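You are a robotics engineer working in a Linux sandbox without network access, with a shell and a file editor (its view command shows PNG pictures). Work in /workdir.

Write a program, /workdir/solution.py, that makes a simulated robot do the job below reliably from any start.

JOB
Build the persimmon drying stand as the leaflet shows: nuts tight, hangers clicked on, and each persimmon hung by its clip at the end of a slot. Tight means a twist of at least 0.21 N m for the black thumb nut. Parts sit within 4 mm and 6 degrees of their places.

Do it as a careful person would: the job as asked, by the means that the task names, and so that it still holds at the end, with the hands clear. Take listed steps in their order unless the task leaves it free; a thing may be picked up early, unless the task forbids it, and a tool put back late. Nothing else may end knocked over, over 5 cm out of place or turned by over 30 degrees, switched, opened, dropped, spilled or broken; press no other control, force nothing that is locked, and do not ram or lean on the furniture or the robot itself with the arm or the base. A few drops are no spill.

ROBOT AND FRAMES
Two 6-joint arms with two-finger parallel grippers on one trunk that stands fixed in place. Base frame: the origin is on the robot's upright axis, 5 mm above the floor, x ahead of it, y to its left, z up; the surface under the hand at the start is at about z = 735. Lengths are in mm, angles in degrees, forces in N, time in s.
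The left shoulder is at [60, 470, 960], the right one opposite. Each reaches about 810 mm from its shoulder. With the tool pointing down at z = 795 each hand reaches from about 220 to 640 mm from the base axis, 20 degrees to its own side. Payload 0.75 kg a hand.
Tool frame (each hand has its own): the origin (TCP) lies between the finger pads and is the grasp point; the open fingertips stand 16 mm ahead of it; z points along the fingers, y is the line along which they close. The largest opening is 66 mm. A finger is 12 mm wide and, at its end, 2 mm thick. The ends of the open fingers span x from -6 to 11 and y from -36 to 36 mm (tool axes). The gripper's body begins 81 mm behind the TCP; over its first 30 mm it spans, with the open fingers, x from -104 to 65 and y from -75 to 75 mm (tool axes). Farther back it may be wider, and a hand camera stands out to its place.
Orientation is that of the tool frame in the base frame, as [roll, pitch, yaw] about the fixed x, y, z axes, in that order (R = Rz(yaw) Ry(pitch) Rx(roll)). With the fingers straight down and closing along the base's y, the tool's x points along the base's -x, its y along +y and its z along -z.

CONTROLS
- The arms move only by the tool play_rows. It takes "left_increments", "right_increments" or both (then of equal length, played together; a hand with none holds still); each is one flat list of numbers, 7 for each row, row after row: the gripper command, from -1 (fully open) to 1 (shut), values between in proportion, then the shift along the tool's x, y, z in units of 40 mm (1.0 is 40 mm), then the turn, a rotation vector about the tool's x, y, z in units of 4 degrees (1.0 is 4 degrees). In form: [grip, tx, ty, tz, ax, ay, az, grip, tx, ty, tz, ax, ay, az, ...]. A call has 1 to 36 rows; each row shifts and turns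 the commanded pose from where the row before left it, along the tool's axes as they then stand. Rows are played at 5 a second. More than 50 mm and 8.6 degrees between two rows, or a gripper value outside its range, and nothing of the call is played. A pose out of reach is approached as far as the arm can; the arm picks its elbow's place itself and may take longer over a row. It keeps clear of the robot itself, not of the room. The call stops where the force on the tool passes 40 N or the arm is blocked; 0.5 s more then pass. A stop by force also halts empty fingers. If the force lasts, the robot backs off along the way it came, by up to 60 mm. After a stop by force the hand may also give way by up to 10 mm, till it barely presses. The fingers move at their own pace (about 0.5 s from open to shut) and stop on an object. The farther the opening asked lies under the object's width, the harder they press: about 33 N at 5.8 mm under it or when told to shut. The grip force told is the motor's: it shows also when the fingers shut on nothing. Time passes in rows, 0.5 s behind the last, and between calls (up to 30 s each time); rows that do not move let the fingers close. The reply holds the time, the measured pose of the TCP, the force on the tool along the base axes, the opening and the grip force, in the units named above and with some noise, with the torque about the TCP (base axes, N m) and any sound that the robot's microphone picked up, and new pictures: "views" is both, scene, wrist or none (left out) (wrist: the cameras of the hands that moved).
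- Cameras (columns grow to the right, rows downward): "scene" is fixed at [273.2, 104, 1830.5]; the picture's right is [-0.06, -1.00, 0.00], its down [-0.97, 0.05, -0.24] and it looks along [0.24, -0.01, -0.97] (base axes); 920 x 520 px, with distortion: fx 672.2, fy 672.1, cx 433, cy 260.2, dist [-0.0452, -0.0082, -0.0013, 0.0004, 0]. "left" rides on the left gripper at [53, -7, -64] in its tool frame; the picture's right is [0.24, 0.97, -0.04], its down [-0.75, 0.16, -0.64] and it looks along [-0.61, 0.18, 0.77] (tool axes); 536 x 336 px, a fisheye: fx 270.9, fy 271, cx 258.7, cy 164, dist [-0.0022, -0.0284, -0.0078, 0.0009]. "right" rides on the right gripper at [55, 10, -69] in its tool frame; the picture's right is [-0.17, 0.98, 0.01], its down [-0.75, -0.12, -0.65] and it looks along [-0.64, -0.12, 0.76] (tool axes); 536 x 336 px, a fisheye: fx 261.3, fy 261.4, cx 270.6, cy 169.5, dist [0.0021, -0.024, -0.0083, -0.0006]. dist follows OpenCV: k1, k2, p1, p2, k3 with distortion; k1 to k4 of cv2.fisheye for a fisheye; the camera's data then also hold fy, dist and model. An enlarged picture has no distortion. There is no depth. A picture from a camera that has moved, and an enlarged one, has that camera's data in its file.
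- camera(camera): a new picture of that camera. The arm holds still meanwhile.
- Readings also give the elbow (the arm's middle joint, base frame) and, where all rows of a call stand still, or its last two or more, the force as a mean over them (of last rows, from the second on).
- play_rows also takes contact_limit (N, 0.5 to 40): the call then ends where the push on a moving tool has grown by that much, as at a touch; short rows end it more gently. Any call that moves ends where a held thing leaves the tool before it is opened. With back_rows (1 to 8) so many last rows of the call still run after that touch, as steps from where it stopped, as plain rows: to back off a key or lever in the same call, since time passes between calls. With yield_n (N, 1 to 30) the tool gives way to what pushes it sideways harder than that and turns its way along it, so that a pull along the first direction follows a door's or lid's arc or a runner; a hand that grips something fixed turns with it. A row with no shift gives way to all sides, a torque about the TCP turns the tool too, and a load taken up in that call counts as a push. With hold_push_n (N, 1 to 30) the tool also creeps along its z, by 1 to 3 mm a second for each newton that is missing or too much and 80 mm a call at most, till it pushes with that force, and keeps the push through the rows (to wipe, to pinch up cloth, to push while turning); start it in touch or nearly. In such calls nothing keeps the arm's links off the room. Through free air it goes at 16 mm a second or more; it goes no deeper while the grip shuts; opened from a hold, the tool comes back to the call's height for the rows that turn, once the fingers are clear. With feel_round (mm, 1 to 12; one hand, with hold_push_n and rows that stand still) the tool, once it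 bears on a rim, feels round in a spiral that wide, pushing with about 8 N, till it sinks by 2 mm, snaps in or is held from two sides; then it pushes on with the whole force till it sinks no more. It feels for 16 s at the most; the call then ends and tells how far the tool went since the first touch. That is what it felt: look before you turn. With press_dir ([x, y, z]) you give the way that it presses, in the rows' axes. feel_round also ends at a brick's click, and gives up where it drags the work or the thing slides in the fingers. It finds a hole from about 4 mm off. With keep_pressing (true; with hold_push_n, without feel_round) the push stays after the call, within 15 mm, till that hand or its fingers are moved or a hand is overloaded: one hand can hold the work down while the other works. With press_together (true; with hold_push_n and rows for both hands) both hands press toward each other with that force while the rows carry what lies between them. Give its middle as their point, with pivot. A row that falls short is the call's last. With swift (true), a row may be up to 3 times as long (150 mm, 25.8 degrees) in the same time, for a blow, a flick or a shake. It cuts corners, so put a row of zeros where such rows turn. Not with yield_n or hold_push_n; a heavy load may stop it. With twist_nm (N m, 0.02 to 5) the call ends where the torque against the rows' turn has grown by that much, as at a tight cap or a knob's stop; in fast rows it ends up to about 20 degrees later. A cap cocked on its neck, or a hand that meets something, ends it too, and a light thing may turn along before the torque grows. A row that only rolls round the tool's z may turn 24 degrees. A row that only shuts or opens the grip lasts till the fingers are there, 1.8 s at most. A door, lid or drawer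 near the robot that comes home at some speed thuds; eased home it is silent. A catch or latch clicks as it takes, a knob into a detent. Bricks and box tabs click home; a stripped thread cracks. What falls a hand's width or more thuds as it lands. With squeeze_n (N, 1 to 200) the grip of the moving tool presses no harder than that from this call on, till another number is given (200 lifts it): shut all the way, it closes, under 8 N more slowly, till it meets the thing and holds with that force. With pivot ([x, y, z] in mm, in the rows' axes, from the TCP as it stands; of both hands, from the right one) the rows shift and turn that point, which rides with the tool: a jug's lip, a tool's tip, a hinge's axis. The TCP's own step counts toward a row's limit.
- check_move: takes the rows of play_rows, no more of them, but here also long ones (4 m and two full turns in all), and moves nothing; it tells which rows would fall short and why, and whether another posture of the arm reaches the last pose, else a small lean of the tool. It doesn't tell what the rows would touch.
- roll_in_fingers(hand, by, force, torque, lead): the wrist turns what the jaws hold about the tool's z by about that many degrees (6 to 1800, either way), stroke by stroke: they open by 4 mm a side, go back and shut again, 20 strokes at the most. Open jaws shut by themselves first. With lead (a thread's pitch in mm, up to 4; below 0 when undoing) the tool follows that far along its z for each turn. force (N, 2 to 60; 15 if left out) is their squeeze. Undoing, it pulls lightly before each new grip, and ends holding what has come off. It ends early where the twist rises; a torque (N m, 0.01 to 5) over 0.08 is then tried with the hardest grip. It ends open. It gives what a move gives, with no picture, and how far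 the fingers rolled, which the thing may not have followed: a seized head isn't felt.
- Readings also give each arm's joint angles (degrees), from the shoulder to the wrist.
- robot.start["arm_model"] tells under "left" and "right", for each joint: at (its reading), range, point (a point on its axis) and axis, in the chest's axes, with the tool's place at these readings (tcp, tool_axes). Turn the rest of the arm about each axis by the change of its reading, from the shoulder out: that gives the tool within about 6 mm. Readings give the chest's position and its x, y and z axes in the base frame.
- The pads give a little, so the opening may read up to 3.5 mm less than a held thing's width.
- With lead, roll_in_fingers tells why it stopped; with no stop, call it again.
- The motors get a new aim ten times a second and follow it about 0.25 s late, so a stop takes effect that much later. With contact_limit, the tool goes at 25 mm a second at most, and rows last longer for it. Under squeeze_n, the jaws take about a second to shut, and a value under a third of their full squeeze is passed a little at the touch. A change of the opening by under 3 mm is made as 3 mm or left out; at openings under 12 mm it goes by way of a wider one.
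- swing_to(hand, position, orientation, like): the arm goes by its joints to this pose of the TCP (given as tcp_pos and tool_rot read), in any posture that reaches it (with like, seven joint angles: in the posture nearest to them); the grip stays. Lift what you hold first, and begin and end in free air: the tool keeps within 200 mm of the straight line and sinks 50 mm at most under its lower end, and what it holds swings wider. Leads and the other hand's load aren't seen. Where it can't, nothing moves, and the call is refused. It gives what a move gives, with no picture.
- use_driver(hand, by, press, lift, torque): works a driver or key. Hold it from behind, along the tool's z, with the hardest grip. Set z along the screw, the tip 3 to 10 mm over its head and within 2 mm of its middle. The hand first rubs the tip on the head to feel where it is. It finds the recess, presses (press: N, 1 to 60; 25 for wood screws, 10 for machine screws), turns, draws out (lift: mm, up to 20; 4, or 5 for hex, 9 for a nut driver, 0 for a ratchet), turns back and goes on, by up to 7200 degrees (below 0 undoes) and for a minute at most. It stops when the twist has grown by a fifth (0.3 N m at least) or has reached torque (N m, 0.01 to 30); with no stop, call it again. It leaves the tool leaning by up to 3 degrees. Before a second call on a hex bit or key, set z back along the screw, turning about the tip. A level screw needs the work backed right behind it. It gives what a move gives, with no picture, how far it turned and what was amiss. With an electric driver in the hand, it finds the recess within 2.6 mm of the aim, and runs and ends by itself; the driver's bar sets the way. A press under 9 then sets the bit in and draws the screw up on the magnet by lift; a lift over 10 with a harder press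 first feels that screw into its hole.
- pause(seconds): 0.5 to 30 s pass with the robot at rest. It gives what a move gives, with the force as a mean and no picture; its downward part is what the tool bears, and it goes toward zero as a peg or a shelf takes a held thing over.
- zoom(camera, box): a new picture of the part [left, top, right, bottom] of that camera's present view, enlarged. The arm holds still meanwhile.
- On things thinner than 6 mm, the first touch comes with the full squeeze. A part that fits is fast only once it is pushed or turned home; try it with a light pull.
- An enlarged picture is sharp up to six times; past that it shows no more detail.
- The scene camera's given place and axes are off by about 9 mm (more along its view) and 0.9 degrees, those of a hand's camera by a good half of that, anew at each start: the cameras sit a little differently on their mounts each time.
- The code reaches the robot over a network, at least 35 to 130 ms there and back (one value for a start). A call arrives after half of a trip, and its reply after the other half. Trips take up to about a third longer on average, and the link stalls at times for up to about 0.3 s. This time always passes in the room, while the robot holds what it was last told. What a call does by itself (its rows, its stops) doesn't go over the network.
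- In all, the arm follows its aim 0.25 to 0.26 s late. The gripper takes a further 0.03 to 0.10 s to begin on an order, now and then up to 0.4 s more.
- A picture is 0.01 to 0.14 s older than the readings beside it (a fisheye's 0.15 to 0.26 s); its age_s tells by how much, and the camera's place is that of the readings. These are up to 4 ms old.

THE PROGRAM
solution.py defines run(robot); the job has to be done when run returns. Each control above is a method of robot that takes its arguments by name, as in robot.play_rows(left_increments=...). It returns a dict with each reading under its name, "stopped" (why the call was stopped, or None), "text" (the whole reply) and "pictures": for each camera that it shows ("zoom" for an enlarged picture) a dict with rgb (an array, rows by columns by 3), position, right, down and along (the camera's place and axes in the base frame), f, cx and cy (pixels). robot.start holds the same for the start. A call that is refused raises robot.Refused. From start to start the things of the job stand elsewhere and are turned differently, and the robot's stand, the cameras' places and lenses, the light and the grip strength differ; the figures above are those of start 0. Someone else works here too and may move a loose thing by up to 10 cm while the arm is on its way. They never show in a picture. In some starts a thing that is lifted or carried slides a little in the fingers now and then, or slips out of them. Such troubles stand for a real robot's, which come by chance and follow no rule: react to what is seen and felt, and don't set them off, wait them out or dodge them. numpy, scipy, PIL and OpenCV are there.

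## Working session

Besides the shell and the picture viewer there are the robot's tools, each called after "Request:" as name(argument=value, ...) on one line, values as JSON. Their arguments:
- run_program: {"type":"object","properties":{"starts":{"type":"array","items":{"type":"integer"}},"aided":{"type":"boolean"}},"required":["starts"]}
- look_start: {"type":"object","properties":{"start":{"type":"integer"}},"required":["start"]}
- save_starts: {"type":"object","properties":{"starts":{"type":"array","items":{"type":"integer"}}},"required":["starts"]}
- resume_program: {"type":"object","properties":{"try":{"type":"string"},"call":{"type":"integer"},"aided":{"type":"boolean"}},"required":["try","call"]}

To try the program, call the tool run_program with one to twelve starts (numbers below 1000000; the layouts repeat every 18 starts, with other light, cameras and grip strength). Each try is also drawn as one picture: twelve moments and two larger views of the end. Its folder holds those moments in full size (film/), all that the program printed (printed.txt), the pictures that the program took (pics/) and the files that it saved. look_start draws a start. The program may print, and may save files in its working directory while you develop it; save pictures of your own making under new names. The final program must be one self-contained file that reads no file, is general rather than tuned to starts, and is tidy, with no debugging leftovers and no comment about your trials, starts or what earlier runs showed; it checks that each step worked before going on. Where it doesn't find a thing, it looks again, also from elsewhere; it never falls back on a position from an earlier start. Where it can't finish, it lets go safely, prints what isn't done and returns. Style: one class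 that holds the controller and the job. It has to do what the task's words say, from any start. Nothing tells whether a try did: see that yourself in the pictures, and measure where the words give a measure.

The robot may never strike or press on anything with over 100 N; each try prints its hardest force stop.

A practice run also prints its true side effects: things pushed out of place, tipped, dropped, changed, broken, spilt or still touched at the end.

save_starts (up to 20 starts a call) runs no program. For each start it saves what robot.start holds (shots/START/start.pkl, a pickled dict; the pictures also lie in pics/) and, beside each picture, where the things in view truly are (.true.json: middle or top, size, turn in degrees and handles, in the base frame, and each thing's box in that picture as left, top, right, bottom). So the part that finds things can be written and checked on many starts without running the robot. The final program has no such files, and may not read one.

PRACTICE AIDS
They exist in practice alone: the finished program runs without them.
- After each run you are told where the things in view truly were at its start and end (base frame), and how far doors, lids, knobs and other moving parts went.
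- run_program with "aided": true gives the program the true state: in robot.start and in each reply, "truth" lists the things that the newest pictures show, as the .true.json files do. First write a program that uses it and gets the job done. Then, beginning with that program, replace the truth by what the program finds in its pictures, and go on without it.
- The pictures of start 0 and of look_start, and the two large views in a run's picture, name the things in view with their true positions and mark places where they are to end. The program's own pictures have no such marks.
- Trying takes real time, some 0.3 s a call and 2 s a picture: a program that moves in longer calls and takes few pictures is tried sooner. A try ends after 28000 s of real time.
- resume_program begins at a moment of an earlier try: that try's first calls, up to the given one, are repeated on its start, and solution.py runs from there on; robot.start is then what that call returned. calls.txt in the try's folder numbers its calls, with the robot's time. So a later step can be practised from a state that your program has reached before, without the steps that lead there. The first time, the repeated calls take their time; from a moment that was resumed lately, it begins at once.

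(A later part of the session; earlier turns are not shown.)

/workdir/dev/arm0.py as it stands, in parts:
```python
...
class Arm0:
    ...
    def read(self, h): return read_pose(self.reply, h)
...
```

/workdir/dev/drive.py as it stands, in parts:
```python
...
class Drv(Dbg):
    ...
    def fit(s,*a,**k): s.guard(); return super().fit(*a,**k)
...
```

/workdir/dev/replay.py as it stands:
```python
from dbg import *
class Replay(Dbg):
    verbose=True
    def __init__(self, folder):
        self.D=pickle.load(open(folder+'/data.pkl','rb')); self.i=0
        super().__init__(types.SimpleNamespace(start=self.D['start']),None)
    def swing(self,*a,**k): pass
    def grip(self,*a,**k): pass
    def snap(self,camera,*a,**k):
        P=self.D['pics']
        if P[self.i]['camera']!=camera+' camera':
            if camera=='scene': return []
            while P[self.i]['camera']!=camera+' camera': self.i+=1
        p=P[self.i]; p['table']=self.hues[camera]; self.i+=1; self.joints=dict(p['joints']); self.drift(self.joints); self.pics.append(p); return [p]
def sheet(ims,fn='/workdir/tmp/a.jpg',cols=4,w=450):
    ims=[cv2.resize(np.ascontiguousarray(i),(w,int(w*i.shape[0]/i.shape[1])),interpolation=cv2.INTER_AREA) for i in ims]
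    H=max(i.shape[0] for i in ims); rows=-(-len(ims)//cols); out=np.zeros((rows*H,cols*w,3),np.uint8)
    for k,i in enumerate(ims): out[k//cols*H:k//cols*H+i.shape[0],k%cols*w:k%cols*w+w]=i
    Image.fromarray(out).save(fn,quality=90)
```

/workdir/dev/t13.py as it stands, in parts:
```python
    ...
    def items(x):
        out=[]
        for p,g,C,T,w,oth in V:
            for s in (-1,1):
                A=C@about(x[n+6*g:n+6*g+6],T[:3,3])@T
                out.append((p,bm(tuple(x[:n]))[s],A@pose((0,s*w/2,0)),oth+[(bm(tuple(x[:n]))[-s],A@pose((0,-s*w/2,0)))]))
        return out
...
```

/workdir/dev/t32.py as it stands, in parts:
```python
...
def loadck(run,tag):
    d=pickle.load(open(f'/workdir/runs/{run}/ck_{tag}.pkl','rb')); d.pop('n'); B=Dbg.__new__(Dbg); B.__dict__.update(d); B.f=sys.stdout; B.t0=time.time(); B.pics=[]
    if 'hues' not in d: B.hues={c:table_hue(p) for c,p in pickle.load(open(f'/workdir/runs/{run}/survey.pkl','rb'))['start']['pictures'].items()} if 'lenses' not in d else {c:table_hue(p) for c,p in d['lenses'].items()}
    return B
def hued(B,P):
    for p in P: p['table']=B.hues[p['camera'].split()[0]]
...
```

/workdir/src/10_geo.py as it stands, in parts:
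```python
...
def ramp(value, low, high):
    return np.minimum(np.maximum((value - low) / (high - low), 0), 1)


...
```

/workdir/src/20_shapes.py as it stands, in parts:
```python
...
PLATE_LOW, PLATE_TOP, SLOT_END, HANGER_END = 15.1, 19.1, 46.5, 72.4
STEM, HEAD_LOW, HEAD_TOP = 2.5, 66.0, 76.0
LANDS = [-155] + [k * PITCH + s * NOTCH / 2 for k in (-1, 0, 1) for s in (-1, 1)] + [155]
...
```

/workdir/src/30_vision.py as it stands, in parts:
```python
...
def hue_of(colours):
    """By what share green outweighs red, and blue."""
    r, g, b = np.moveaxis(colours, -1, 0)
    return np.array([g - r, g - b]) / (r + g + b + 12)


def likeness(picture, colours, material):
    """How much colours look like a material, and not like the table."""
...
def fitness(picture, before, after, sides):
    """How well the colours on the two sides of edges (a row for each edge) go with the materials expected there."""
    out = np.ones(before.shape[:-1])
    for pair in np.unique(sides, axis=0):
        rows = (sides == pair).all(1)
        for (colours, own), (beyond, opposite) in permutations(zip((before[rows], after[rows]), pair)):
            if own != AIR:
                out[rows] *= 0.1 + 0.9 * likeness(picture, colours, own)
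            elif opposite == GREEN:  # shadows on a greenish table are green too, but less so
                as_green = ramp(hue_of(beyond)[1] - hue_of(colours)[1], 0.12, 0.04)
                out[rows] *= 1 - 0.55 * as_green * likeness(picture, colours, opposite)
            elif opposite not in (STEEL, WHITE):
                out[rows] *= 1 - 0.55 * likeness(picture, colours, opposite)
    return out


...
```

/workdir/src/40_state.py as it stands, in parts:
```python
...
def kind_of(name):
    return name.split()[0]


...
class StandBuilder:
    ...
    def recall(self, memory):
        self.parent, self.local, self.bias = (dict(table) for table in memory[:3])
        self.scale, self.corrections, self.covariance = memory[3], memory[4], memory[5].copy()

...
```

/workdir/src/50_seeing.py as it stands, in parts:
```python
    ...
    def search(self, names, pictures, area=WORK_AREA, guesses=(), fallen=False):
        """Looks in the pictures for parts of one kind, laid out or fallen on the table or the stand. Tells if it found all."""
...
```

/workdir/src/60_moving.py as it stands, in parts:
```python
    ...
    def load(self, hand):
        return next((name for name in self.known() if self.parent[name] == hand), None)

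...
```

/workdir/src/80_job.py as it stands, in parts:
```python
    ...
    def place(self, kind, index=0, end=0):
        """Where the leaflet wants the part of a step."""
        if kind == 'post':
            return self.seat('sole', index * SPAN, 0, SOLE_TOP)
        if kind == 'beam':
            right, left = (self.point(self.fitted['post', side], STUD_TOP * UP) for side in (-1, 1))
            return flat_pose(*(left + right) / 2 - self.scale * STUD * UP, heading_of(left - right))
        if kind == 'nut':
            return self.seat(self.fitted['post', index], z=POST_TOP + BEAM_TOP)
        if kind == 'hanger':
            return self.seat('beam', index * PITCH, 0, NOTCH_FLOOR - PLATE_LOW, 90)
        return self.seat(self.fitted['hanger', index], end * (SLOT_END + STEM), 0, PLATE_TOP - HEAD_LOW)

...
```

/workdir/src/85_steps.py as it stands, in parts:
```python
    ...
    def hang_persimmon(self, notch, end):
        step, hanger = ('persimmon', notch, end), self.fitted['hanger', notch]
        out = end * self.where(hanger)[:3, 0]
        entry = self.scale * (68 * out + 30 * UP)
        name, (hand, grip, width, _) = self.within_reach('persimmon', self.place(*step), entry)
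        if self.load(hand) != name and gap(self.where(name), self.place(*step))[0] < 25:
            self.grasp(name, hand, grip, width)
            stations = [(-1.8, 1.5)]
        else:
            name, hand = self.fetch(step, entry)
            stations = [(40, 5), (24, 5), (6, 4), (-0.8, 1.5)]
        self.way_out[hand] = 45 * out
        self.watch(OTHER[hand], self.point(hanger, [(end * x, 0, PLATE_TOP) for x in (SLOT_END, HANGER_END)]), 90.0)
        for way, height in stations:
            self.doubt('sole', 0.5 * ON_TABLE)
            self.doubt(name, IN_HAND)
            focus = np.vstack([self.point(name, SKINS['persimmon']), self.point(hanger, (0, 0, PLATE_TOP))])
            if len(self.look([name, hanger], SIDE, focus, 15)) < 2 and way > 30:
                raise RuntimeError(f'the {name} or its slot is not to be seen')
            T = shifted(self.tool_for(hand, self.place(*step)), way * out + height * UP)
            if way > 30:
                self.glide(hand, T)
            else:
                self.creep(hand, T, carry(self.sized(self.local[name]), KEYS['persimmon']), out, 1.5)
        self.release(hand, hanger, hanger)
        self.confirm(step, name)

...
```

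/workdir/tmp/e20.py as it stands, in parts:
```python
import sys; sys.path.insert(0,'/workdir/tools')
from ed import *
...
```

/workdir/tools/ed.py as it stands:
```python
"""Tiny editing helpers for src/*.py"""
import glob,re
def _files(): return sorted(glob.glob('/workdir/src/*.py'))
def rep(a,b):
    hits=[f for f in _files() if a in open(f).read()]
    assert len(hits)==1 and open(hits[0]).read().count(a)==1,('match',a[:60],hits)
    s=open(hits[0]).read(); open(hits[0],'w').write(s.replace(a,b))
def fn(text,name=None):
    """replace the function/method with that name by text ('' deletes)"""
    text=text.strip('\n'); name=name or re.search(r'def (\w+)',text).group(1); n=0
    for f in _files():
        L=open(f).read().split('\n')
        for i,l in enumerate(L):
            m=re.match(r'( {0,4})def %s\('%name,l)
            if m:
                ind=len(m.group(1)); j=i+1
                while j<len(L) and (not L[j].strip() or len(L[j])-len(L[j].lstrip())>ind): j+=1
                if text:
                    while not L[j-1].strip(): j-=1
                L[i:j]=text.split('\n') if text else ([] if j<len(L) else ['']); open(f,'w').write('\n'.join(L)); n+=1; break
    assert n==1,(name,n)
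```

Request:
run_program(starts=[240,223,209,247,246,250,211,257], aided=true)

```text
start 240: the program ran to its end; ended at 1603 s after 1096 calls; force stops 0; side effects: none; picture: runs/050_start240/film.png
truly, at the start (base frame, mm): drying stand sole middle [543.0, 73.0, 752.0], turned -88.0 degrees; notched beam middle [385.0, -13.0, 750.0], turned -105.0 degrees; stand post middle [501.0, -206.0, 819.0], turned 103.0 degrees; stand post middle [560.0, -193.0, 819.0], turned 103.0 degrees; peeled persimmon middle [430.0, 286.0, 776.0], turned -71.0 degrees; peeled persimmon middle [533.0, 310.0, 776.0], turned -71.0 degrees; peeled persimmon middle [669.0, 319.0, 776.0], turned -104.0 degrees; peeled persimmon middle [417.0, 407.0, 776.0], turned -87.0 degrees; peeled persimmon middle [516.0, 402.0, 776.0], turned -109.0 degrees; peeled persimmon middle [692.0, 405.0, 776.0], turned -102.0 degrees; black thumb nut middle [323.0, -54.0, 748.0], turned -76.0 degrees; black thumb nut middle [468.0, -298.0, 748.0], turned -76.0 degrees; green fruit hanger middle [381.0, -237.0, 756.0], turned -21.0 degrees; green fruit hanger middle [677.0, -331.0, 756.0], turned 2.0 degrees; green fruit hanger middle [535.0, -328.0, 756.0], turned 4.0 degrees; post block middle [530.0, -200.0, 752.0], turned -77.0 degrees
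truly, at the end (base frame, mm): drying stand sole middle [342.0, -1.0, 752.0], turned -91.0 degrees; notched beam middle [342.0, -1.0, 874.0], turned -91.0 degrees; stand post middle [340.0, -128.0, 819.0], turned -92.0 degrees; stand post middle [344.0, 126.0, 819.0], turned 88.0 degrees; peeled persimmon middle [387.0, -70.0, 859.0], turned 175.0 degrees; peeled persimmon middle [388.0, -2.0, 859.0], turned -129.0 degrees; peeled persimmon middle [296.0, -1.0, 859.0], turned -118.0 degrees; peeled persimmon middle [389.0, 65.0, 859.0], turned -176.0 degrees; peeled persimmon middle [295.0, -68.0, 859.0], turned 143.0 degrees; peeled persimmon middle [297.0, 67.0, 859.0], turned -117.0 degrees; black thumb nut middle [344.0, 126.0, 891.0], turned 57.0 degrees; black thumb nut middle [340.0, -128.0, 891.0], turned -156.0 degrees; green fruit hanger middle [341.0, -69.0, 881.0], turned -91.0 degrees; green fruit hanger middle [343.0, 67.0, 881.0], turned 89.0 degrees; green fruit hanger middle [342.0, -1.0, 881.0], turned 89.0 degrees

start 223: the program ran to its end; ended at 1684 s after 1142 calls; force stops 0; side effects: none; picture: runs/050_start223/film.png
truly, at the start (base frame, mm): drying stand sole middle [573.0, -14.0, 747.0], turned -95.0 degrees; notched beam middle [425.0, 7.0, 745.0], turned -99.0 degrees; stand post middle [509.0, -242.0, 820.0], turned 77.0 degrees; stand post middle [575.0, -256.0, 820.0], turned -99.0 degrees; peeled persimmon middle [345.0, 175.0, 773.0], turned -118.0 degrees; peeled persimmon middle [504.0, 230.0, 773.0], turned -112.0 degrees; peeled persimmon middle [639.0, 201.0, 773.0], turned -126.0 degrees; peeled persimmon middle [379.0, 349.0, 773.0], turned -55.0 degrees; peeled persimmon middle [509.0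, 325.0, 773.0], turned -79.0 degrees; peeled persimmon middle [602.0, 345.0, 773.0], turned -108.0 degrees; black thumb nut middle [370.0, -193.0, 741.0], turned -60.0 degrees; black thumb nut middle [377.0, -296.0, 741.0], turned -118.0 degrees; green fruit hanger middle [451.0, -395.0, 750.0], turned -20.0 degrees; green fruit hanger middle [544.0, -384.0, 750.0], turned 6.0 degrees; green fruit hanger middle [685.0, -411.0, 750.0], turned 11.0 degrees; post block middle [542.0, -249.0, 747.0], turned -103.0 degrees
truly, at the end (base frame, mm): drying stand sole middle [343.0, 32.0, 747.0], turned -89.0 degrees; notched beam middle [342.0, 31.0, 882.0], turned -89.0 degrees; stand post middle [344.0, -110.0, 820.0], turned 90.0 degrees; stand post middle [341.0, 173.0, 820.0], turned -90.0 degrees; peeled persimmon middle [291.0, 30.0, 865.0], turned -120.0 degrees; peeled persimmon middle [395.0, -44.0, 865.0], turned -127.0 degrees; peeled persimmon middle [290.0, 106.0, 865.0], turned -92.0 degrees; peeled persimmon middle [393.0, 107.0, 865.0], turned -161.0 degrees; peeled persimmon middle [394.0, 32.0, 865.0], turned -156.0 degrees; peeled persimmon middle [292.0, -45.0, 865.0], turned -150.0 degrees; black thumb nut middle [341.0, 173.0, 902.0], turned 149.0 degrees; black thumb nut middle [344.0, -110.0, 902.0], turned -27.0 degrees; green fruit hanger middle [343.0, -44.0, 890.0], turned -89.0 degrees; green fruit hanger middle [342.0, 31.0, 890.0], turned 91.0 degrees; green fruit hanger middle [341.0, 106.0, 890.0], turned 91.0 degrees

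start 209: the program ran to its end; ended at 1974 s after 1234 calls; force stops 0; side effects: none; picture: runs/050_start209/film.png
truly, at the start (base frame, mm): drying stand sole middle [586.0, -63.0, 757.0], turned -99.0 degrees; notched beam middle [432.0, -67.0, 755.0], turned -109.0 degrees; stand post middle [514.0, -300.0, 833.0], turned 75.0 degrees; stand post middle [580.0, -318.0, 833.0], turned -19.0 degrees; peeled persimmon middle [468.0, 180.0, 784.0], turned -81.0 degrees; peeled persimmon middle [546.0, 175.0, 784.0], turned -113.0 degrees; peeled persimmon middle [645.0, 155.0, 784.0], turned -115.0 degrees; peeled persimmon middle [469.0, 266.0, 784.0], turned -80.0 degrees; peeled persimmon middle [569.0, 269.0, 784.0], turned -95.0 degrees; peeled persimmon middle [693.0, 280.0, 784.0], turned -84.0 degrees; black thumb nut middle [321.0, -179.0, 751.0], turned -103.0 degrees; black thumb nut middle [370.0, -271.0, 751.0], turned -93.0 degrees; green fruit hanger middle [401.0, -475.0, 761.0], turned 9.0 degrees; green fruit hanger middle [510.0, -457.0, 761.0], turned 11.0 degrees; green fruit hanger middle [597.0, -479.0, 761.0], turned 8.0 degrees; post block middle [547.0, -309.0, 757.0], turned -105.0 degrees
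truly, at the end (base frame, mm): drying stand sole middle [350.0, -4.0, 757.0], turned -89.0 degrees; notched beam middle [350.0, -4.0, 896.0], turned -90.0 degrees; stand post middle [352.0, -150.0, 833.0], turned 90.0 degrees; stand post middle [349.0, 142.0, 833.0], turned 0.0 degrees; peeled persimmon middle [297.0, -4.0, 879.0], turned -66.0 degrees; peeled persimmon middle [403.0, -4.0, 879.0], turned 100.0 degrees; peeled persimmon middle [298.0, -81.0, 879.0], turned -144.0 degrees; peeled persimmon middle [404.0, -81.0, 879.0], turned 158.0 degrees; peeled persimmon middle [402.0, 74.0, 879.0], turned -127.0 degrees; peeled persimmon middle [296.0, 73.0, 879.0], turned -159.0 degrees; black thumb nut middle [349.0, 142.0, 917.0], turned 116.0 degrees; black thumb nut middle [352.0, -150.0, 917.0], turned 76.0 degrees; green fruit hanger middle [351.0, -82.0, 904.0], turned -89.0 degrees; green fruit hanger middle [350.0, -4.0, 904.0], turned 90.0 degrees; green fruit hanger middle [349.0, 74.0, 904.0], turned 90.0 degrees

start 247: the program ran to its end; ended at 1616 s after 1072 calls; force stops 0; side effects: none; picture: runs/050_start247/film.png
truly, at the start (base frame, mm): drying stand sole middle [578.0, 43.0, 761.0], turned -76.0 degrees; notched beam middle [415.0, 16.0, 759.0], turned -86.0 degrees; stand post middle [539.0, -197.0, 833.0], turned 89.0 degrees; stand post middle [605.0, -197.0, 833.0], turned 89.0 degrees; peeled persimmon middle [349.0, 239.0, 787.0], turned -87.0 degrees; peeled persimmon middle [516.0, 293.0, 787.0], turned -92.0 degrees; peeled persimmon middle [662.0, 245.0, 787.0], turned -85.0 degrees; peeled persimmon middle [348.0, 315.0, 787.0], turned -124.0 degrees; peeled persimmon middle [478.0,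 387.0, 787.0], turned -74.0 degrees; peeled persimmon middle [608.0, 373.0, 787.0], turned -53.0 degrees; black thumb nut middle [362.0, -185.0, 756.0], turned -119.0 degrees; black thumb nut middle [468.0, -199.0, 756.0], turned -93.0 degrees; green fruit hanger middle [348.0, -375.0, 764.0], turned -33.0 degrees; green fruit hanger middle [679.0, -362.0, 764.0], turned 17.0 degrees; green fruit hanger middle [478.0, -377.0, 764.0], turned -4.0 degrees; post block middle [572.0, -197.0, 761.0], turned -91.0 degrees
truly, at the end (base frame, mm): drying stand sole middle [351.0, 28.0, 761.0], turned -88.0 degrees; notched beam middle [351.0, 27.0, 893.0], turned -88.0 degrees; stand post middle [356.0, -111.0, 833.0], turned 92.0 degrees; stand post middle [347.0, 166.0, 833.0], turned 91.0 degrees; peeled persimmon middle [301.0, 25.0, 877.0], turned 157.0 degrees; peeled persimmon middle [404.0, -47.0, 877.0], turned 161.0 degrees; peeled persimmon middle [303.0, -48.0, 877.0], turned -127.0 degrees; peeled persimmon middle [402.0, 28.0, 877.0], turned -77.0 degrees; peeled persimmon middle [400.0, 102.0, 877.0], turned -155.0 degrees; peeled persimmon middle [299.0, 100.0, 877.0], turned -87.0 degrees; black thumb nut middle [356.0, -111.0, 913.0], turned 107.0 degrees; black thumb nut middle [347.0, 166.0, 913.0], turned -2.0 degrees; green fruit hanger middle [353.0, -47.0, 901.0], turned -89.0 degrees; green fruit hanger middle [349.0, 101.0, 901.0], turned 91.0 degrees; green fruit hanger middle [351.0, 27.0, 901.0], turned -88.0 degrees

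start 246: the program ran to its end; ended at 1558 s after 1083 calls; force stops 0; side effects: none; picture: runs/050_start246/film.png
truly, at the start (base frame, mm): drying stand sole middle [610.0, 43.0, 753.0], turned -88.0 degrees; notched beam middle [486.0, 31.0, 751.0], turned -92.0 degrees; stand post middle [548.0, -174.0, 820.0], turned 71.0 degrees; stand post middle [606.0, -192.0, 820.0], turned 165.0 degrees; peeled persimmon middle [353.0, 296.0, 777.0], turned -80.0 degrees; peeled persimmon middle [442.0, 317.0, 777.0], turned -109.0 degrees; peeled persimmon middle [572.0, 313.0, 777.0], turned -61.0 degrees; peeled persimmon middle [360.0, 406.0, 777.0], turned -80.0 degrees; peeled persimmon middle [647.0, 309.0, 777.0], turned -95.0 degrees; peeled persimmon middle [543.0, 399.0, 777.0], turned -88.0 degrees; black thumb nut middle [490.0, -166.0, 749.0], turned -68.0 degrees; black thumb nut middle [447.0, -188.0, 749.0], turned -60.0 degrees; green fruit hanger middle [351.0, -211.0, 757.0], turned 17.0 degrees; green fruit hanger middle [538.0, -344.0, 757.0], turned -5.0 degrees; green fruit hanger middle [606.0, -343.0, 757.0], turned 12.0 degrees; post block middle [577.0, -183.0, 753.0], turned -107.0 degrees
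truly, at the end (base frame, mm): drying stand sole middle [349.0, 26.0, 753.0], turned -89.0 degrees; notched beam middle [349.0, 26.0, 876.0], turned -89.0 degrees; stand post middle [350.0, -103.0, 820.0], turned 90.0 degrees; stand post middle [348.0, 154.0, 820.0], turned 180.0 degrees; peeled persimmon middle [396.0, -42.0, 861.0], turned -36.0 degrees; peeled persimmon middle [395.0, 27.0, 861.0], turned 161.0 degrees; peeled persimmon middle [395.0, 94.0, 861.0], turned -87.0 degrees; peeled persimmon middle [302.0, -42.0, 861.0], turned -68.0 degrees; peeled persimmon middle [301.0, 94.0, 861.0], turned -93.0 degrees; peeled persimmon middle [302.0, 25.0, 861.0], turned -169.0 degrees; black thumb nut middle [348.0, 154.0, 894.0], turned -133.0 degrees; black thumb nut middle [351.0, -103.0, 894.0], turned -112.0 degrees; green fruit hanger middle [349.0, -43.0, 883.0], turned 91.0 degrees; green fruit hanger middle [349.0, 26.0, 883.0], turned 91.0 degrees; green fruit hanger middle [348.0, 94.0, 883.0], turned 91.0 degrees

start 250: the program ran to its end; ended at 1900 s after 1274 calls; force stops 0; side effects: none; picture: runs/050_start250/film.png
truly, at the start (base frame, mm): drying stand sole middle [566.0, -1.0, 760.0], turned -97.0 degrees; notched beam middle [425.0, 5.0, 757.0], turned -90.0 degrees; stand post middle [538.0, -249.0, 833.0], turned 87.0 degrees; stand post middle [604.0, -252.0, 833.0], turned 176.0 degrees; peeled persimmon middle [363.0, 212.0, 786.0], turned -127.0 degrees; peeled persimmon middle [523.0, 241.0, 786.0], turned -82.0 degrees; peeled persimmon middle [651.0, 214.0, 786.0], turned -101.0 degrees; peeled persimmon middle [471.0, 313.0, 786.0], turned -67.0 degrees; peeled persimmon middle [558.0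, 339.0, 786.0], turned -83.0 degrees; peeled persimmon middle [658.0, 359.0, 786.0], turned -93.0 degrees; black thumb nut middle [404.0, -214.0, 754.0], turned -59.0 degrees; black thumb nut middle [351.0, -147.0, 754.0], turned -112.0 degrees; green fruit hanger middle [417.0, -389.0, 763.0], turned 0.0 degrees; green fruit hanger middle [503.0, -394.0, 763.0], turned 1.0 degrees; green fruit hanger middle [594.0, -416.0, 763.0], turned 4.0 degrees; post block middle [571.0, -251.0, 760.0], turned -93.0 degrees
truly, at the end (base frame, mm): drying stand sole middle [341.0, 1.0, 760.0], turned -90.0 degrees; notched beam middle [341.0, 1.0, 894.0], turned -90.0 degrees; stand post middle [342.0, -139.0, 833.0], turned 89.0 degrees; stand post middle [341.0, 142.0, 833.0], turned 179.0 degrees; peeled persimmon middle [392.0, 1.0, 877.0], turned -122.0 degrees; peeled persimmon middle [392.0, -74.0, 877.0], turned -111.0 degrees; peeled persimmon middle [290.0, -74.0, 877.0], turned -82.0 degrees; peeled persimmon middle [392.0, 76.0, 877.0], turned -140.0 degrees; peeled persimmon middle [290.0, 0.0, 877.0], turned -156.0 degrees; peeled persimmon middle [290.0, 76.0, 877.0], turned -144.0 degrees; black thumb nut middle [342.0, -139.0, 913.0], turned 171.0 degrees; black thumb nut middle [341.0, 142.0, 913.0], turned -9.0 degrees; green fruit hanger middle [341.0, -74.0, 902.0], turned -90.0 degrees; green fruit hanger middle [341.0, 1.0, 902.0], turned -90.0 degrees; green fruit hanger middle [341.0, 76.0, 902.0], turned 90.0 degrees

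start 211: the program ran to its end; ended at 1700 s after 1190 calls; force stops 0; side effects: none; picture: runs/050_start211/film.png
truly, at the start (base frame, mm): drying stand sole middle [578.0, 43.0, 761.0], turned -76.0 degrees; notched beam middle [415.0, 16.0, 759.0], turned -86.0 degrees; stand post middle [540.0, -196.0, 833.0], turned 89.0 degrees; stand post middle [605.0, -197.0, 833.0], turned 89.0 degrees; peeled persimmon middle [349.0, 239.0, 787.0], turned -87.0 degrees; peeled persimmon middle [516.0, 293.0, 787.0], turned -92.0 degrees; peeled persimmon middle [662.0, 245.0, 787.0], turned -85.0 degrees; peeled persimmon middle [348.0, 315.0, 787.0], turned -124.0 degrees; peeled persimmon middle [478.0, 387.0, 787.0], turned -74.0 degrees; peeled persimmon middle [608.0, 373.0, 787.0], turned -53.0 degrees; black thumb nut middle [363.0, -184.0, 756.0], turned -119.0 degrees; black thumb nut middle [468.0, -199.0, 756.0], turned -93.0 degrees; green fruit hanger middle [348.0, -375.0, 764.0], turned -33.0 degrees; green fruit hanger middle [679.0, -362.0, 764.0], turned 17.0 degrees; green fruit hanger middle [478.0, -377.0, 764.0], turned -4.0 degrees; post block middle [572.0, -197.0, 761.0], turned -91.0 degrees
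truly, at the end (base frame, mm): drying stand sole middle [350.0, 28.0, 761.0], turned -89.0 degrees; notched beam middle [350.0, 28.0, 893.0], turned -89.0 degrees; stand post middle [352.0, -110.0, 833.0], turned 90.0 degrees; stand post middle [348.0, 167.0, 833.0], turned 90.0 degrees; peeled persimmon middle [300.0, 28.0, 877.0], turned -31.0 degrees; peeled persimmon middle [401.0, -45.0, 877.0], turned -138.0 degrees; peeled persimmon middle [301.0, -46.0, 877.0], turned -124.0 degrees; peeled persimmon middle [400.0, 29.0, 877.0], turned -89.0 degrees; peeled persimmon middle [399.0, 103.0, 877.0], turned -161.0 degrees; peeled persimmon middle [298.0, 102.0, 877.0], turned -92.0 degrees; black thumb nut middle [352.0, -110.0, 913.0], turned -163.0 degrees; black thumb nut middle [348.0, 167.0, 913.0], turned 29.0 degrees; green fruit hanger middle [351.0, -46.0, 901.0], turned -89.0 degrees; green fruit hanger middle [349.0, 102.0, 901.0], turned 90.0 degrees; green fruit hanger middle [350.0, 28.0, 901.0], turned -89.0 degrees

start 257: the program ran to its end; ended at 1684 s after 1111 calls; force stops 0; side effects: none; picture: runs/050_start257/film.png
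truly, at the start (base frame, mm): drying stand sole middle [568.0, -9.0, 758.0], turned -100.0 degrees; notched beam middle [430.0, -6.0, 756.0], turned -96.0 degrees; stand post middle [516.0, -259.0, 834.0], turned 86.0 degrees; stand post middle [584.0, -264.0, 834.0], turned 86.0 degrees; peeled persimmon middle [355.0, 150.0, 785.0], turned -108.0 degrees; peeled persimmon middle [529.0, 245.0, 785.0], turned -104.0 degrees; peeled persimmon middle [630.0, 206.0, 785.0], turned -82.0 degrees; peeled persimmon middle [324.0, 256.0, 785.0], turned -136.0 degrees; peeled persimmon middle [523.0, 356.0, 785.0], turned -99.0 degrees; peeled persimmon middle [640.0, 324.0, 785.0], turned -73.0 degrees; black thumb nut middle [312.0, -91.0, 753.0], turned -79.0 degrees; black thumb nut middle [320.0, -194.0, 753.0], turned -90.0 degrees; green fruit hanger middle [419.0, -421.0, 762.0], turned 21.0 degrees; green fruit hanger middle [521.0, -403.0, 762.0], turned -2.0 degrees; green fruit hanger middle [655.0, -344.0, 762.0], turned 0.0 degrees; post block middle [550.0, -262.0, 758.0], turned -94.0 degrees
truly, at the end (base frame, mm): drying stand sole middle [356.0, -3.0, 758.0], turned -91.0 degrees; notched beam middle [356.0, -3.0, 896.0], turned -91.0 degrees; stand post middle [354.0, -147.0, 834.0], turned 89.0 degrees; stand post middle [358.0, 141.0, 834.0], turned 89.0 degrees; peeled persimmon middle [302.0, -79.0, 879.0], turned -48.0 degrees; peeled persimmon middle [408.0, -3.0, 879.0], turned -168.0 degrees; peeled persimmon middle [409.0, 73.0, 879.0], turned -99.0 degrees; peeled persimmon middle [407.0, -80.0, 879.0], turned -82.0 degrees; peeled persimmon middle [303.0, -2.0, 879.0], turned 170.0 degrees; peeled persimmon middle [305.0, 74.0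, 879.0], turned -71.0 degrees; black thumb nut middle [354.0, -147.0, 916.0], turned -27.0 degrees; black thumb nut middle [358.0, 141.0, 916.0], turned -90.0 degrees; green fruit hanger middle [355.0, -80.0, 904.0], turned -91.0 degrees; green fruit hanger middle [356.0, -3.0, 904.0], turned 89.0 degrees; green fruit hanger middle [357.0, 74.0, 904.0], turned 89.0 degrees
```

```bash
cd /workdir; tools/sum $(ls runs | tail -1 | cut -c1-3)
```

```text
== 050_start209 last: CK inspection  [2032  1974]
221 TROUBLE lay_out the persimmon 4 is not where it was
247 FOUND persimmon 4 [710.4 189.7 742.0] 0.01 [0.4 4.7 -0.7 0.0 0.0]
332 TROUBLE lay_out  row 10 (right hand): the held thing left the tool
353 FOUND beam [440.1 -63.0 741.7] 0.07 [4.1 4.0 -1.4 0.6 0.1]
987 TROUBLE start_nut  row 11 (left hand): the held thing left the tool
1012 FOUND nut 2 [537.4 224.3 758.8] 179.99 [1.4 3.3 -0.8 -2.1 -0.0]
== 050_start211 last: CK inspection  [1877  1700]
1594 TROUBLE inspect the persimmon 5 is 2.8 mm and 1 degrees off its place
== 050_start223 last: CK inspection  [1803  1684]
== 050_start240 last: CK inspection  [1718  1602]
1405 TROUBLE hang_persimmon the persimmon 6 or its slot is not to be seen
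1418 LOAD persimmon 6 True [-0.3 0.0 0.2] tilt 0.76 [2.4 -0.2 1.0 0.0 0.8]
== 050_start246 last: CK inspection  [1742  1558]
151 TROUBLE lay_out the beam is not where it was
175 FOUND beam [450.7 121.2 741.0] 0.07 [-1.3 -1.8 0.5 0.4 0.1]
== 050_start247 last: CK inspection  [1756  1616]
== 050_start250 last: CK inspection  [2027  1900]
1400 TROUBLE hang_persimmon the persimmon 5 or its slot is not to be seen
1412 LOAD persimmon 5 True [-0.5 0.1 0.3] tilt 0.39 [5.0 -0.0 -3.4 0.0 0.4]
1429 TROUBLE hang_persimmon the persimmon 5 or its slot is not to be seen
1443 LOAD persimmon 5 True [-0.5 0.0 0.4] tilt 0.08 [4.7 -0.0 -3.0 0.0 0.1]
1458 TROUBLE hang_persimmon the persimmon 5 or its slot is not to be seen
1471 LOAD persimmon 5 True [-0.3 -0.1 0.1] tilt 0.23 [4.2 -0.1 -3.1 0.0 -0.8]
1491 TROUBLE hang_persimmon the persimmon 5 or its slot is not to be seen
1504 LOAD persimmon 5 True [-0.1 -0.0 -0.2] tilt 0.54 [4.6 0.2 -3.6 0.0 -0.5]
1574 TROUBLE hang_persimmon the persimmon 5 or its slot is not to be seen
1587 LOAD persimmon 5 True [-0.2 -0.0 0.0] tilt 0.5 [4.4 0.8 -2.7 0.0 -0.5]
1753 TROUBLE hang_persimmon the persimmon 6 or its slot is not to be seen
1764 LOAD persimmon 6 True [-0.3 -0.1 0.1] tilt 0.51 [4.3 1.3 -2.3 0.0 0.5]
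1778 TROUBLE hang_persimmon the persimmon 6 or its slot is not to be seen
1787 LOAD persimmon 6 True [-0.0 0.1 -0.7] tilt 0.61 [4.7 0.3 -2.7 0.0 0.6]
== 050_start257 last: CK inspection  [1756  1684]
151 TROUBLE lay_out the nut 2 is not where it was
175 FOUND nut 2 [365.4 -90.8 743.0] 0.01 [-8.6 4.2 -1.5 0.4 0.0]
1528 TROUBLE hang_persimmon  row 4 (left hand): the held thing left the tool
1545 FOUND persimmon 2 [631.5 329.4 743.3] 0.02 [-13.5 6.4 -1.0 0.0 0.0]
```

```bash
cd /workdir; grep -h -B1 "TROUBLE" runs/050_start250/log.txt runs/050_start240/log.txt | grep look | tools/lg | cut -c1-150; grep -h "CONFIRM ('pers" runs/050_start211/log.txt | tools/lg | cut -c1-60 | tr '\n' ' '
```

```text
p 5@212l,213r:0.77 0 0 0 |1400 look p 5 d[-0.2 0.1 0.1]0.1 e[5.0 0.1 -2.5 0.0 -0.6]
p 5@224l,225r:0.76 0 0 0 |1429 look p 5 d[-0.2 -0.3 -0.0]0.3 e[4.9 0.4 -2.2 0.0 0.2]
p 5@236l,237r:0.82 0 0 0 |1458 look p 5 d[-0.1 -0.3 -0.1]0.3 e[4.5 0.1 -3.1 0.0 -0.6]
p 5@248l,249r:0.77 0 0 0 |1491 look p 5 d[-0.4 -0.5 -0.4]0.4 e[4.0 1.3 -2.9 0.0 -0.5]
p 5@266l,267r:0.81 0 0 0 |1574 look p 5 d[-0.1 -0.2 0.2]0.2 e[5.3 1.1 -2.8 0.0 0.3]
p 6@304l,305r:0.80 0 0 0 |1753 look p 6 d[0.0 -0.1 0.4]0.2 e[4.6 1.7 -2.5 0.0 0.2]
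p 6@316l,317r:0.79 0 0 0 |1778 look p 6 d[-0.2 -0.1 -0.2]0.2 e[3.8 1.1 -2.3 0.0 0.6]
p 6@217l,218r:0.73 0 0 0 |1405 look p 6 d[-0.4 0.1 0.2]0.3 e[2.4 -0.1 0.3 0.0 0.7]
|1208 CONFIRM ('p', -1, 1) [0.2 0.1 1.8] [0.3 0.1 -0.2] |1275 CONFIRM ('p', 0, 1) [0.3 0.3 1.8] [-0.6 -0.5 -0.2] |1336 CONFIRM ('p', 1, 1) [0.2 0.8 1.6] [0.3 0.0 0.1] |1395 CONFIRM ('p', -1, -1) [-0.4 0.8 1.9] [-0.9 1.2 0.1] |1474 CONFIRM ('p', 0, -1) [-0.4 -0.1 2.2] [0.2 1.1 0.0] |1536 CONFIRM ('p', 1, -1) [-0.4 -0.3 1.8] [-0.0 -0.4 -0.1] |1550 CONFIRM ('p', -1, 1) [0.2 0.1 1.8] [0.4 -0.3 -0.1] |1561 CONFIRM ('p', 0, 1) [0.2 0.3 2.0] [-0.9 -0.3 0.0] |1572 CONFIRM ('p', 1, 1) [0.2 1.2 1.8] [0.2 -0.3 0.2] |1583 CONFIRM ('p', -1, -1) [-1.3 0.7 2.2] [-0.7 0.8 0.6] |1594 CONFIRM ('p', 0, -1) [-1.6 0.2 2.3] [-0.2 0.5 0.1] |1636 CONFIRM ('p', 0, -1) [-0.3 0.8 1.8] [0.1 -0.0 -0.2] |1645 CONFIRM ('p', -1, 1) [0.3 -0.0 1.9] [0.8 -0.3 -0.1] |1656 CONFIRM ('p', 0, 1) [-0.3 0.3 2.1] [-0.9 0.1 0.2] |1668 CONFIRM ('p', 1, 1) [0.3 1.9 2.0] [-0.0 -0.8 0.2] |1679 CONFIRM ('p', -1, -1) [-0.1 0.7 1.9] [-0.4 0.2 0.9] |1690 CONFIRM ('p', 0, -1) [-1.3 0.8 2.1] [-0.1 -0.0 -0.2] |1696 CONFIRM ('p', 1, -1) [-1.0 -0.4 2.1] [-0.1 -0.0 -0.3] 
```

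```bash
cd /workdir; python3 - <<'E'
import glob,re,numpy as np
np.set_printoptions(precision=1,suppress=True,linewidth=200)
for f in sorted(glob.glob('runs/050*/log.txt')+glob.glob('runs/043*/log.txt')):
    D={}
    for k,v in re.findall(r"CONFIRM \('(\w+)'[^)]*\) \[([^\]]*)\]",open(f).read()): D.setdefault(k,[]).append([float(x) for x in v.split()])
    print(f[5:17],*[f"{k[:2]} z{np.mean(v,0)[2]:.1f} xy{np.abs(v).max(0)[:2]}" for k,v in D.items()])
E
cd dev; python3 lk.py 050_start250:212:hanger 050_start250:236:hanger 050_start250:304:hanger 050_start240:217:hanger
```

```text
043_start108 po z1.2 xy[0.5 0.6] be z-0.1 xy[0.6 0.2] ha z0.2 xy[0.2 0.8] pe z1.7 xy[0.5 1.1]
043_start115 po z1.0 xy[0.1 0.3] be z0.9 xy[0.6 0.2] ha z0.3 xy[0.2 0.7] pe z1.9 xy[1.  0.7]
043_start118 po z1.1 xy[0.3 0.5] be z0.5 xy[0.7 0.3] ha z0.2 xy[0.1 0.8] pe z1.8 xy[0.4 0.7]
043_start124 po z1.0 xy[0.6 0.3] be z0.9 xy[0.8 0.1] ha z0.3 xy[0.1 0.9] pe z1.6 xy[0.2 0.5]
050_start209 po z1.1 xy[0.2 0.1] be z0.4 xy[0.7 0.2] ha z0.3 xy[0.1 0.7] pe z1.8 xy[0.7 0.9]
050_start211 po z0.9 xy[0.7 0.2] be z0.7 xy[0.4 0.6] ha z0.3 xy[0.2 0.7] pe z2.0 xy[1.6 1.9]
050_start223 po z1.1 xy[0.4 0.1] be z0.2 xy[0.3 0.1] ha z0.2 xy[0.1 0.8] pe z1.7 xy[0.5 0.9]
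050_start240 po z1.1 xy[0.1 0.2] be z0.2 xy[0.1 0.3] ha z0.2 xy[0.1 0.6] pe z1.6 xy[0.5 0.7]
050_start246 po z0.9 xy[0.7 0.2] be z0.3 xy[0.3 0.2] ha z0.2 xy[0.1 0.7] pe z1.6 xy[1.1 0.6]
050_start247 po z1.1 xy[0.3 0.3] be z0.0 xy[0.4 0. ] ha z0.3 xy[0.1 0.7] pe z1.6 xy[0.6 0.8]
050_start250 po z1.1 xy[0.3 0.3] be z0.5 xy[0.6 0.8] ha z0.3 xy[0.1 0.5] pe z1.8 xy[0.5 0.6]
050_start257 po z1.1 xy[0.5 1. ] be z-0.1 xy[0.3 0.6] ha z0.3 xy[0.1 0.6] pe z1.9 xy[0.9 0.8]
050_start250 212 hanger 2 0.33 1.2 [-0.  0.  0.]
050_start250 236 hanger 2 0.38 1.3 [ 0.  0. -0.]
050_start250 304 hanger 1 0.35 0.7 [ 0.1  0.  -0. ]
050_start240 217 hanger 2 0.31 1.3 [ 0.1 -0.1  0. ]
```

View /workdir/tmp/a.jpg

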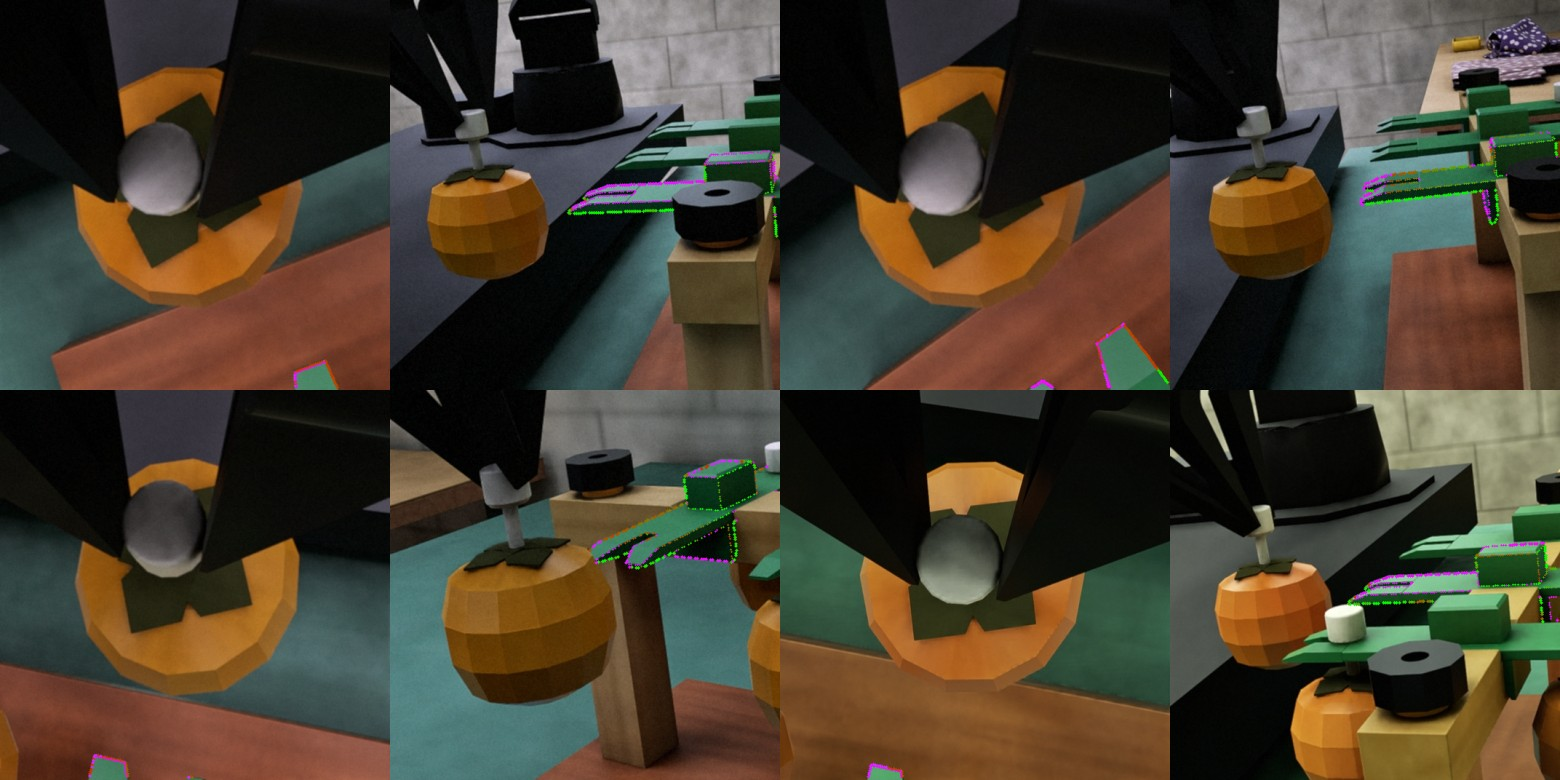

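```bash
cd /workdir/dev; cat > t74.py <<'E'
"""t74.py glob kind step: refit logged looks, print low qualities"""
from t32 import *
kind,step=sys.argv[2],int(sys.argv[3])
for d in sorted(glob.glob('/workdir/runs/'+sys.argv[1])):
    run=d.split('/')[-1]; C=loadck(run,'survey'); C.quiet=2; Q=[]
    L=[(f,pickle.load(open(f,'rb'))) for f in sorted(glob.glob(d+'/lk_*.pkl'))]
    for f,(mem,n,P) in [l for l in L if any(kind_of(x)==kind for x in l[1][1])][::step]:
        C.recall(mem); hued(C,P)
        for x in n:
            if kind_of(x)==kind: Q.append((round(float(C.fit([x],P,least=.05)),2),f[-7:-4])); break
            C.fit([x],P)
    print(run,len(Q),np.median([q for q,_ in Q]),*[f'{i}:{q}' for q,i in sorted(Q)[:6]],flush=True)
E
ev(){ (python3 t74.py '050_start2[01]*' hanger 2 > /tmp/k1 2>&1 & python3 t74.py '050_start2[45][06]' hanger 2 > /tmp/k2 2>&1; wait); cat /tmp/k1 /tmp/k2; }; ev
cd ..; cat > tmp/e21.py <<'E'
import sys; sys.path.insert(0,'/workdir/tools')
from ed import *
rep('''            if own != AIR:
                out[rows] *= 0.1 + 0.9 * likeness(picture, colours, own)
''','''            if own == GREEN:  # its sheen may be no greener than the table
                over_red, over_blue = hue_of(colours)
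                sheen = ramp(over_red, 0.02, 0.06) * ramp(over_blue, -0.01, 0.03)
                out[rows] *= 0.1 + 0.9 * np.maximum(likeness(picture, colours, own), 0.7 * sheen)
            elif own != AIR:
                out[rows] *= 0.1 + 0.9 * likeness(picture, colours, own)
''')
rep("STEM, HEAD_LOW, HEAD_TOP = 2.5, 66.0, 76.0","STEM, PERCH, HEAD_LOW, HEAD_TOP = 2.5, 64.2, 66.0, 76.0")
rep("0, PLATE_TOP - HEAD_LOW)","0, PLATE_TOP - PERCH)")
rep("stations = [(-1.8, 1.5)]","stations = [(-1.8, -0.3)]")
rep("stations = [(40, 5), (24, 5), (6, 4), (-0.8, 1.5)]","stations = [(40, 3.2), (24, 3.2), (6, 2.2), (-0.8, -0.3)]")
rep("(68 * out + 30 * UP)","(68 * out + 28 * UP)")
E
python3 tmp/e21.py; cd dev; ev
```

```text
050_start209 27 0.72 205:0.57 276:0.61 254:0.64 287:0.64 250:0.65 291:0.66
050_start211 31 0.75 231:0.63 149:0.66 224:0.66 250:0.66 159:0.68 255:0.68
050_start240 28 0.68 217:0.31 180:0.52 195:0.55 191:0.56 184:0.59 259:0.59
050_start246 27 0.73 240:0.47 177:0.57 218:0.57 225:0.62 173:0.63 229:0.64
050_start250 31 0.61 248:0.26 224:0.3 304:0.35 328:0.47 278:0.48 297:0.49
050_start209 27 0.77 205:0.65 228:0.7 254:0.73 276:0.73 239:0.75 315:0.75
050_start211 31 0.77 231:0.64 149:0.68 159:0.69 250:0.69 255:0.69 224:0.7
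050_start240 28 0.765 217:0.61 153:0.67 133:0.68 191:0.7 180:0.71 195:0.71
050_start246 27 0.76 218:0.6 240:0.66 177:0.69 214:0.7 225:0.7 229:0.7
050_start250 31 0.68 248:0.6 297:0.6 304:0.62 278:0.63 143:0.64 224:0.64
```

```bash
cd /workdir; cat > tools/qual <<'E'
#!/usr/bin/env python3
"""qual RUN: per start and kind, median fit quality and the looks that failed or were weak"""
import sys,glob,re,numpy as np
for f in sorted(glob.glob(f'/workdir/runs/{sys.argv[1]}*/log.txt')):
    D={}
    for n,i,q in re.findall(r'([a-z]+(?: \d)?)@(\d+)[lrs,\d]*:([\d.]+)',open(f).read()): D[n,i]=max(D.get((n,i),0),float(q))
    K={}
    for (n,i),q in D.items(): K.setdefault(n[:2],[]).append((q,i))
    print(f.split('/')[-2][9:],*[f"{k}{100*np.median([q for q,_ in v]):.0f}"+''.join(f' {i}:{100*q:.0f}' for q,i in sorted(v)[:5] if q<.53)+';' for k,v in sorted(K.items())])
E
chmod +x tools/qual; tools/qual 050; grep -h SURVEY runs/050*/log.txt | cut -c1-200; grep -h SWING runs/050*/log.txt | wc -l;  grep -h SWING runs/050*/log.txt | sed 's/.*SWING//' | python3 -c "
import sys,re,numpy as np
A=np.array([[float(x) for x in re.search(r'\[(.*)\]',l).group(1).split()] for l in sys.stdin]); print(np.abs(A).max(0),np.percentile(np.abs(A),90,axis=0))"
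```

```text
209 be81; ha74; nu73 131:52; pe80 48:0; po80 124:0 124:0 125:0 133:0 180:0; so85 125:0;
211 be78; ha75; nu76; pe77; po76 82:0 82:0 85:0 97:0; so85 85:0;
223 be80; ha76; nu79; pe79; po80 100:0 100:0 103:0 103:0 109:0; so88 103:0 92:0;
240 be80; ha68 217:0 178:50 204:51 182:52 229:52; nu76; pe78; po81 110:0 76:0 77:0 76:50; so91 77:0;
246 be84 34:0; ha73 240:47 242:48 238:49; nu84; pe84; po84 88:0 88:0 91:0; so88 91:0;
247 be83; ha81; nu80; pe84; po84 116:0 76:0 76:0 77:0 91:0; so90 77:0;
250 be80; ha61 212:0 224:0 236:0 248:0 266:0; nu74; pe77; po72 120:0 88:0 88:0 91:0 91:0; so87 91:0;
257 be84; ha77 235:49; nu69 34:0 141:47; pe81; po80 111:0 111:0 112:0 120:0 143:0; so88 112:0;
[ 258   118] SURVEY 16 1.08 [3.3 3.8 -0.6 0.0 0.1] hanger 2[3.8 -1.0 -0.9 0.7 -0.1]
[ 304   112] SURVEY 16 1.03 [-3.7 0.4 -2.8 0.0 0.1]
[ 270   115] SURVEY 16 1.05 [2.6 -4.2 0.4 0.0 0.1]
[ 271   112] SURVEY 16 0.94 [1.4 -0.6 -0.1 0.0 0.1]
[ 283   113] SURVEY 16 0.95 [-1.7 -1.6 0.3 0.0 0.1]
[ 310   117] SURVEY 16 1.03 [-2.2 3.0 -2.8 0.0 0.1]
[ 287   116] SURVEY 16 1.04 [4.5 0.4 -3.0 0.0 0.0]
[ 263   117] SURVEY 16 1.06 [-9.2 5.6 -1.4 0.4 0.1] persimmon 2[-4.0 1.0 0.3 -0.4 0.0] persimmon 5[-4.2 -0.2 0.2 -0.4 0.1] hanger 2[4.1 1.1 -0.5 0.2 -0.0] hanger 3[4.3 -0.1 -0.5 0.6 -0.1]
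130
[1.4 1.8 2.4 0.9 1.4 1.6] [0.5  0.91 1.5  0.6  0.9  1.  ]
```

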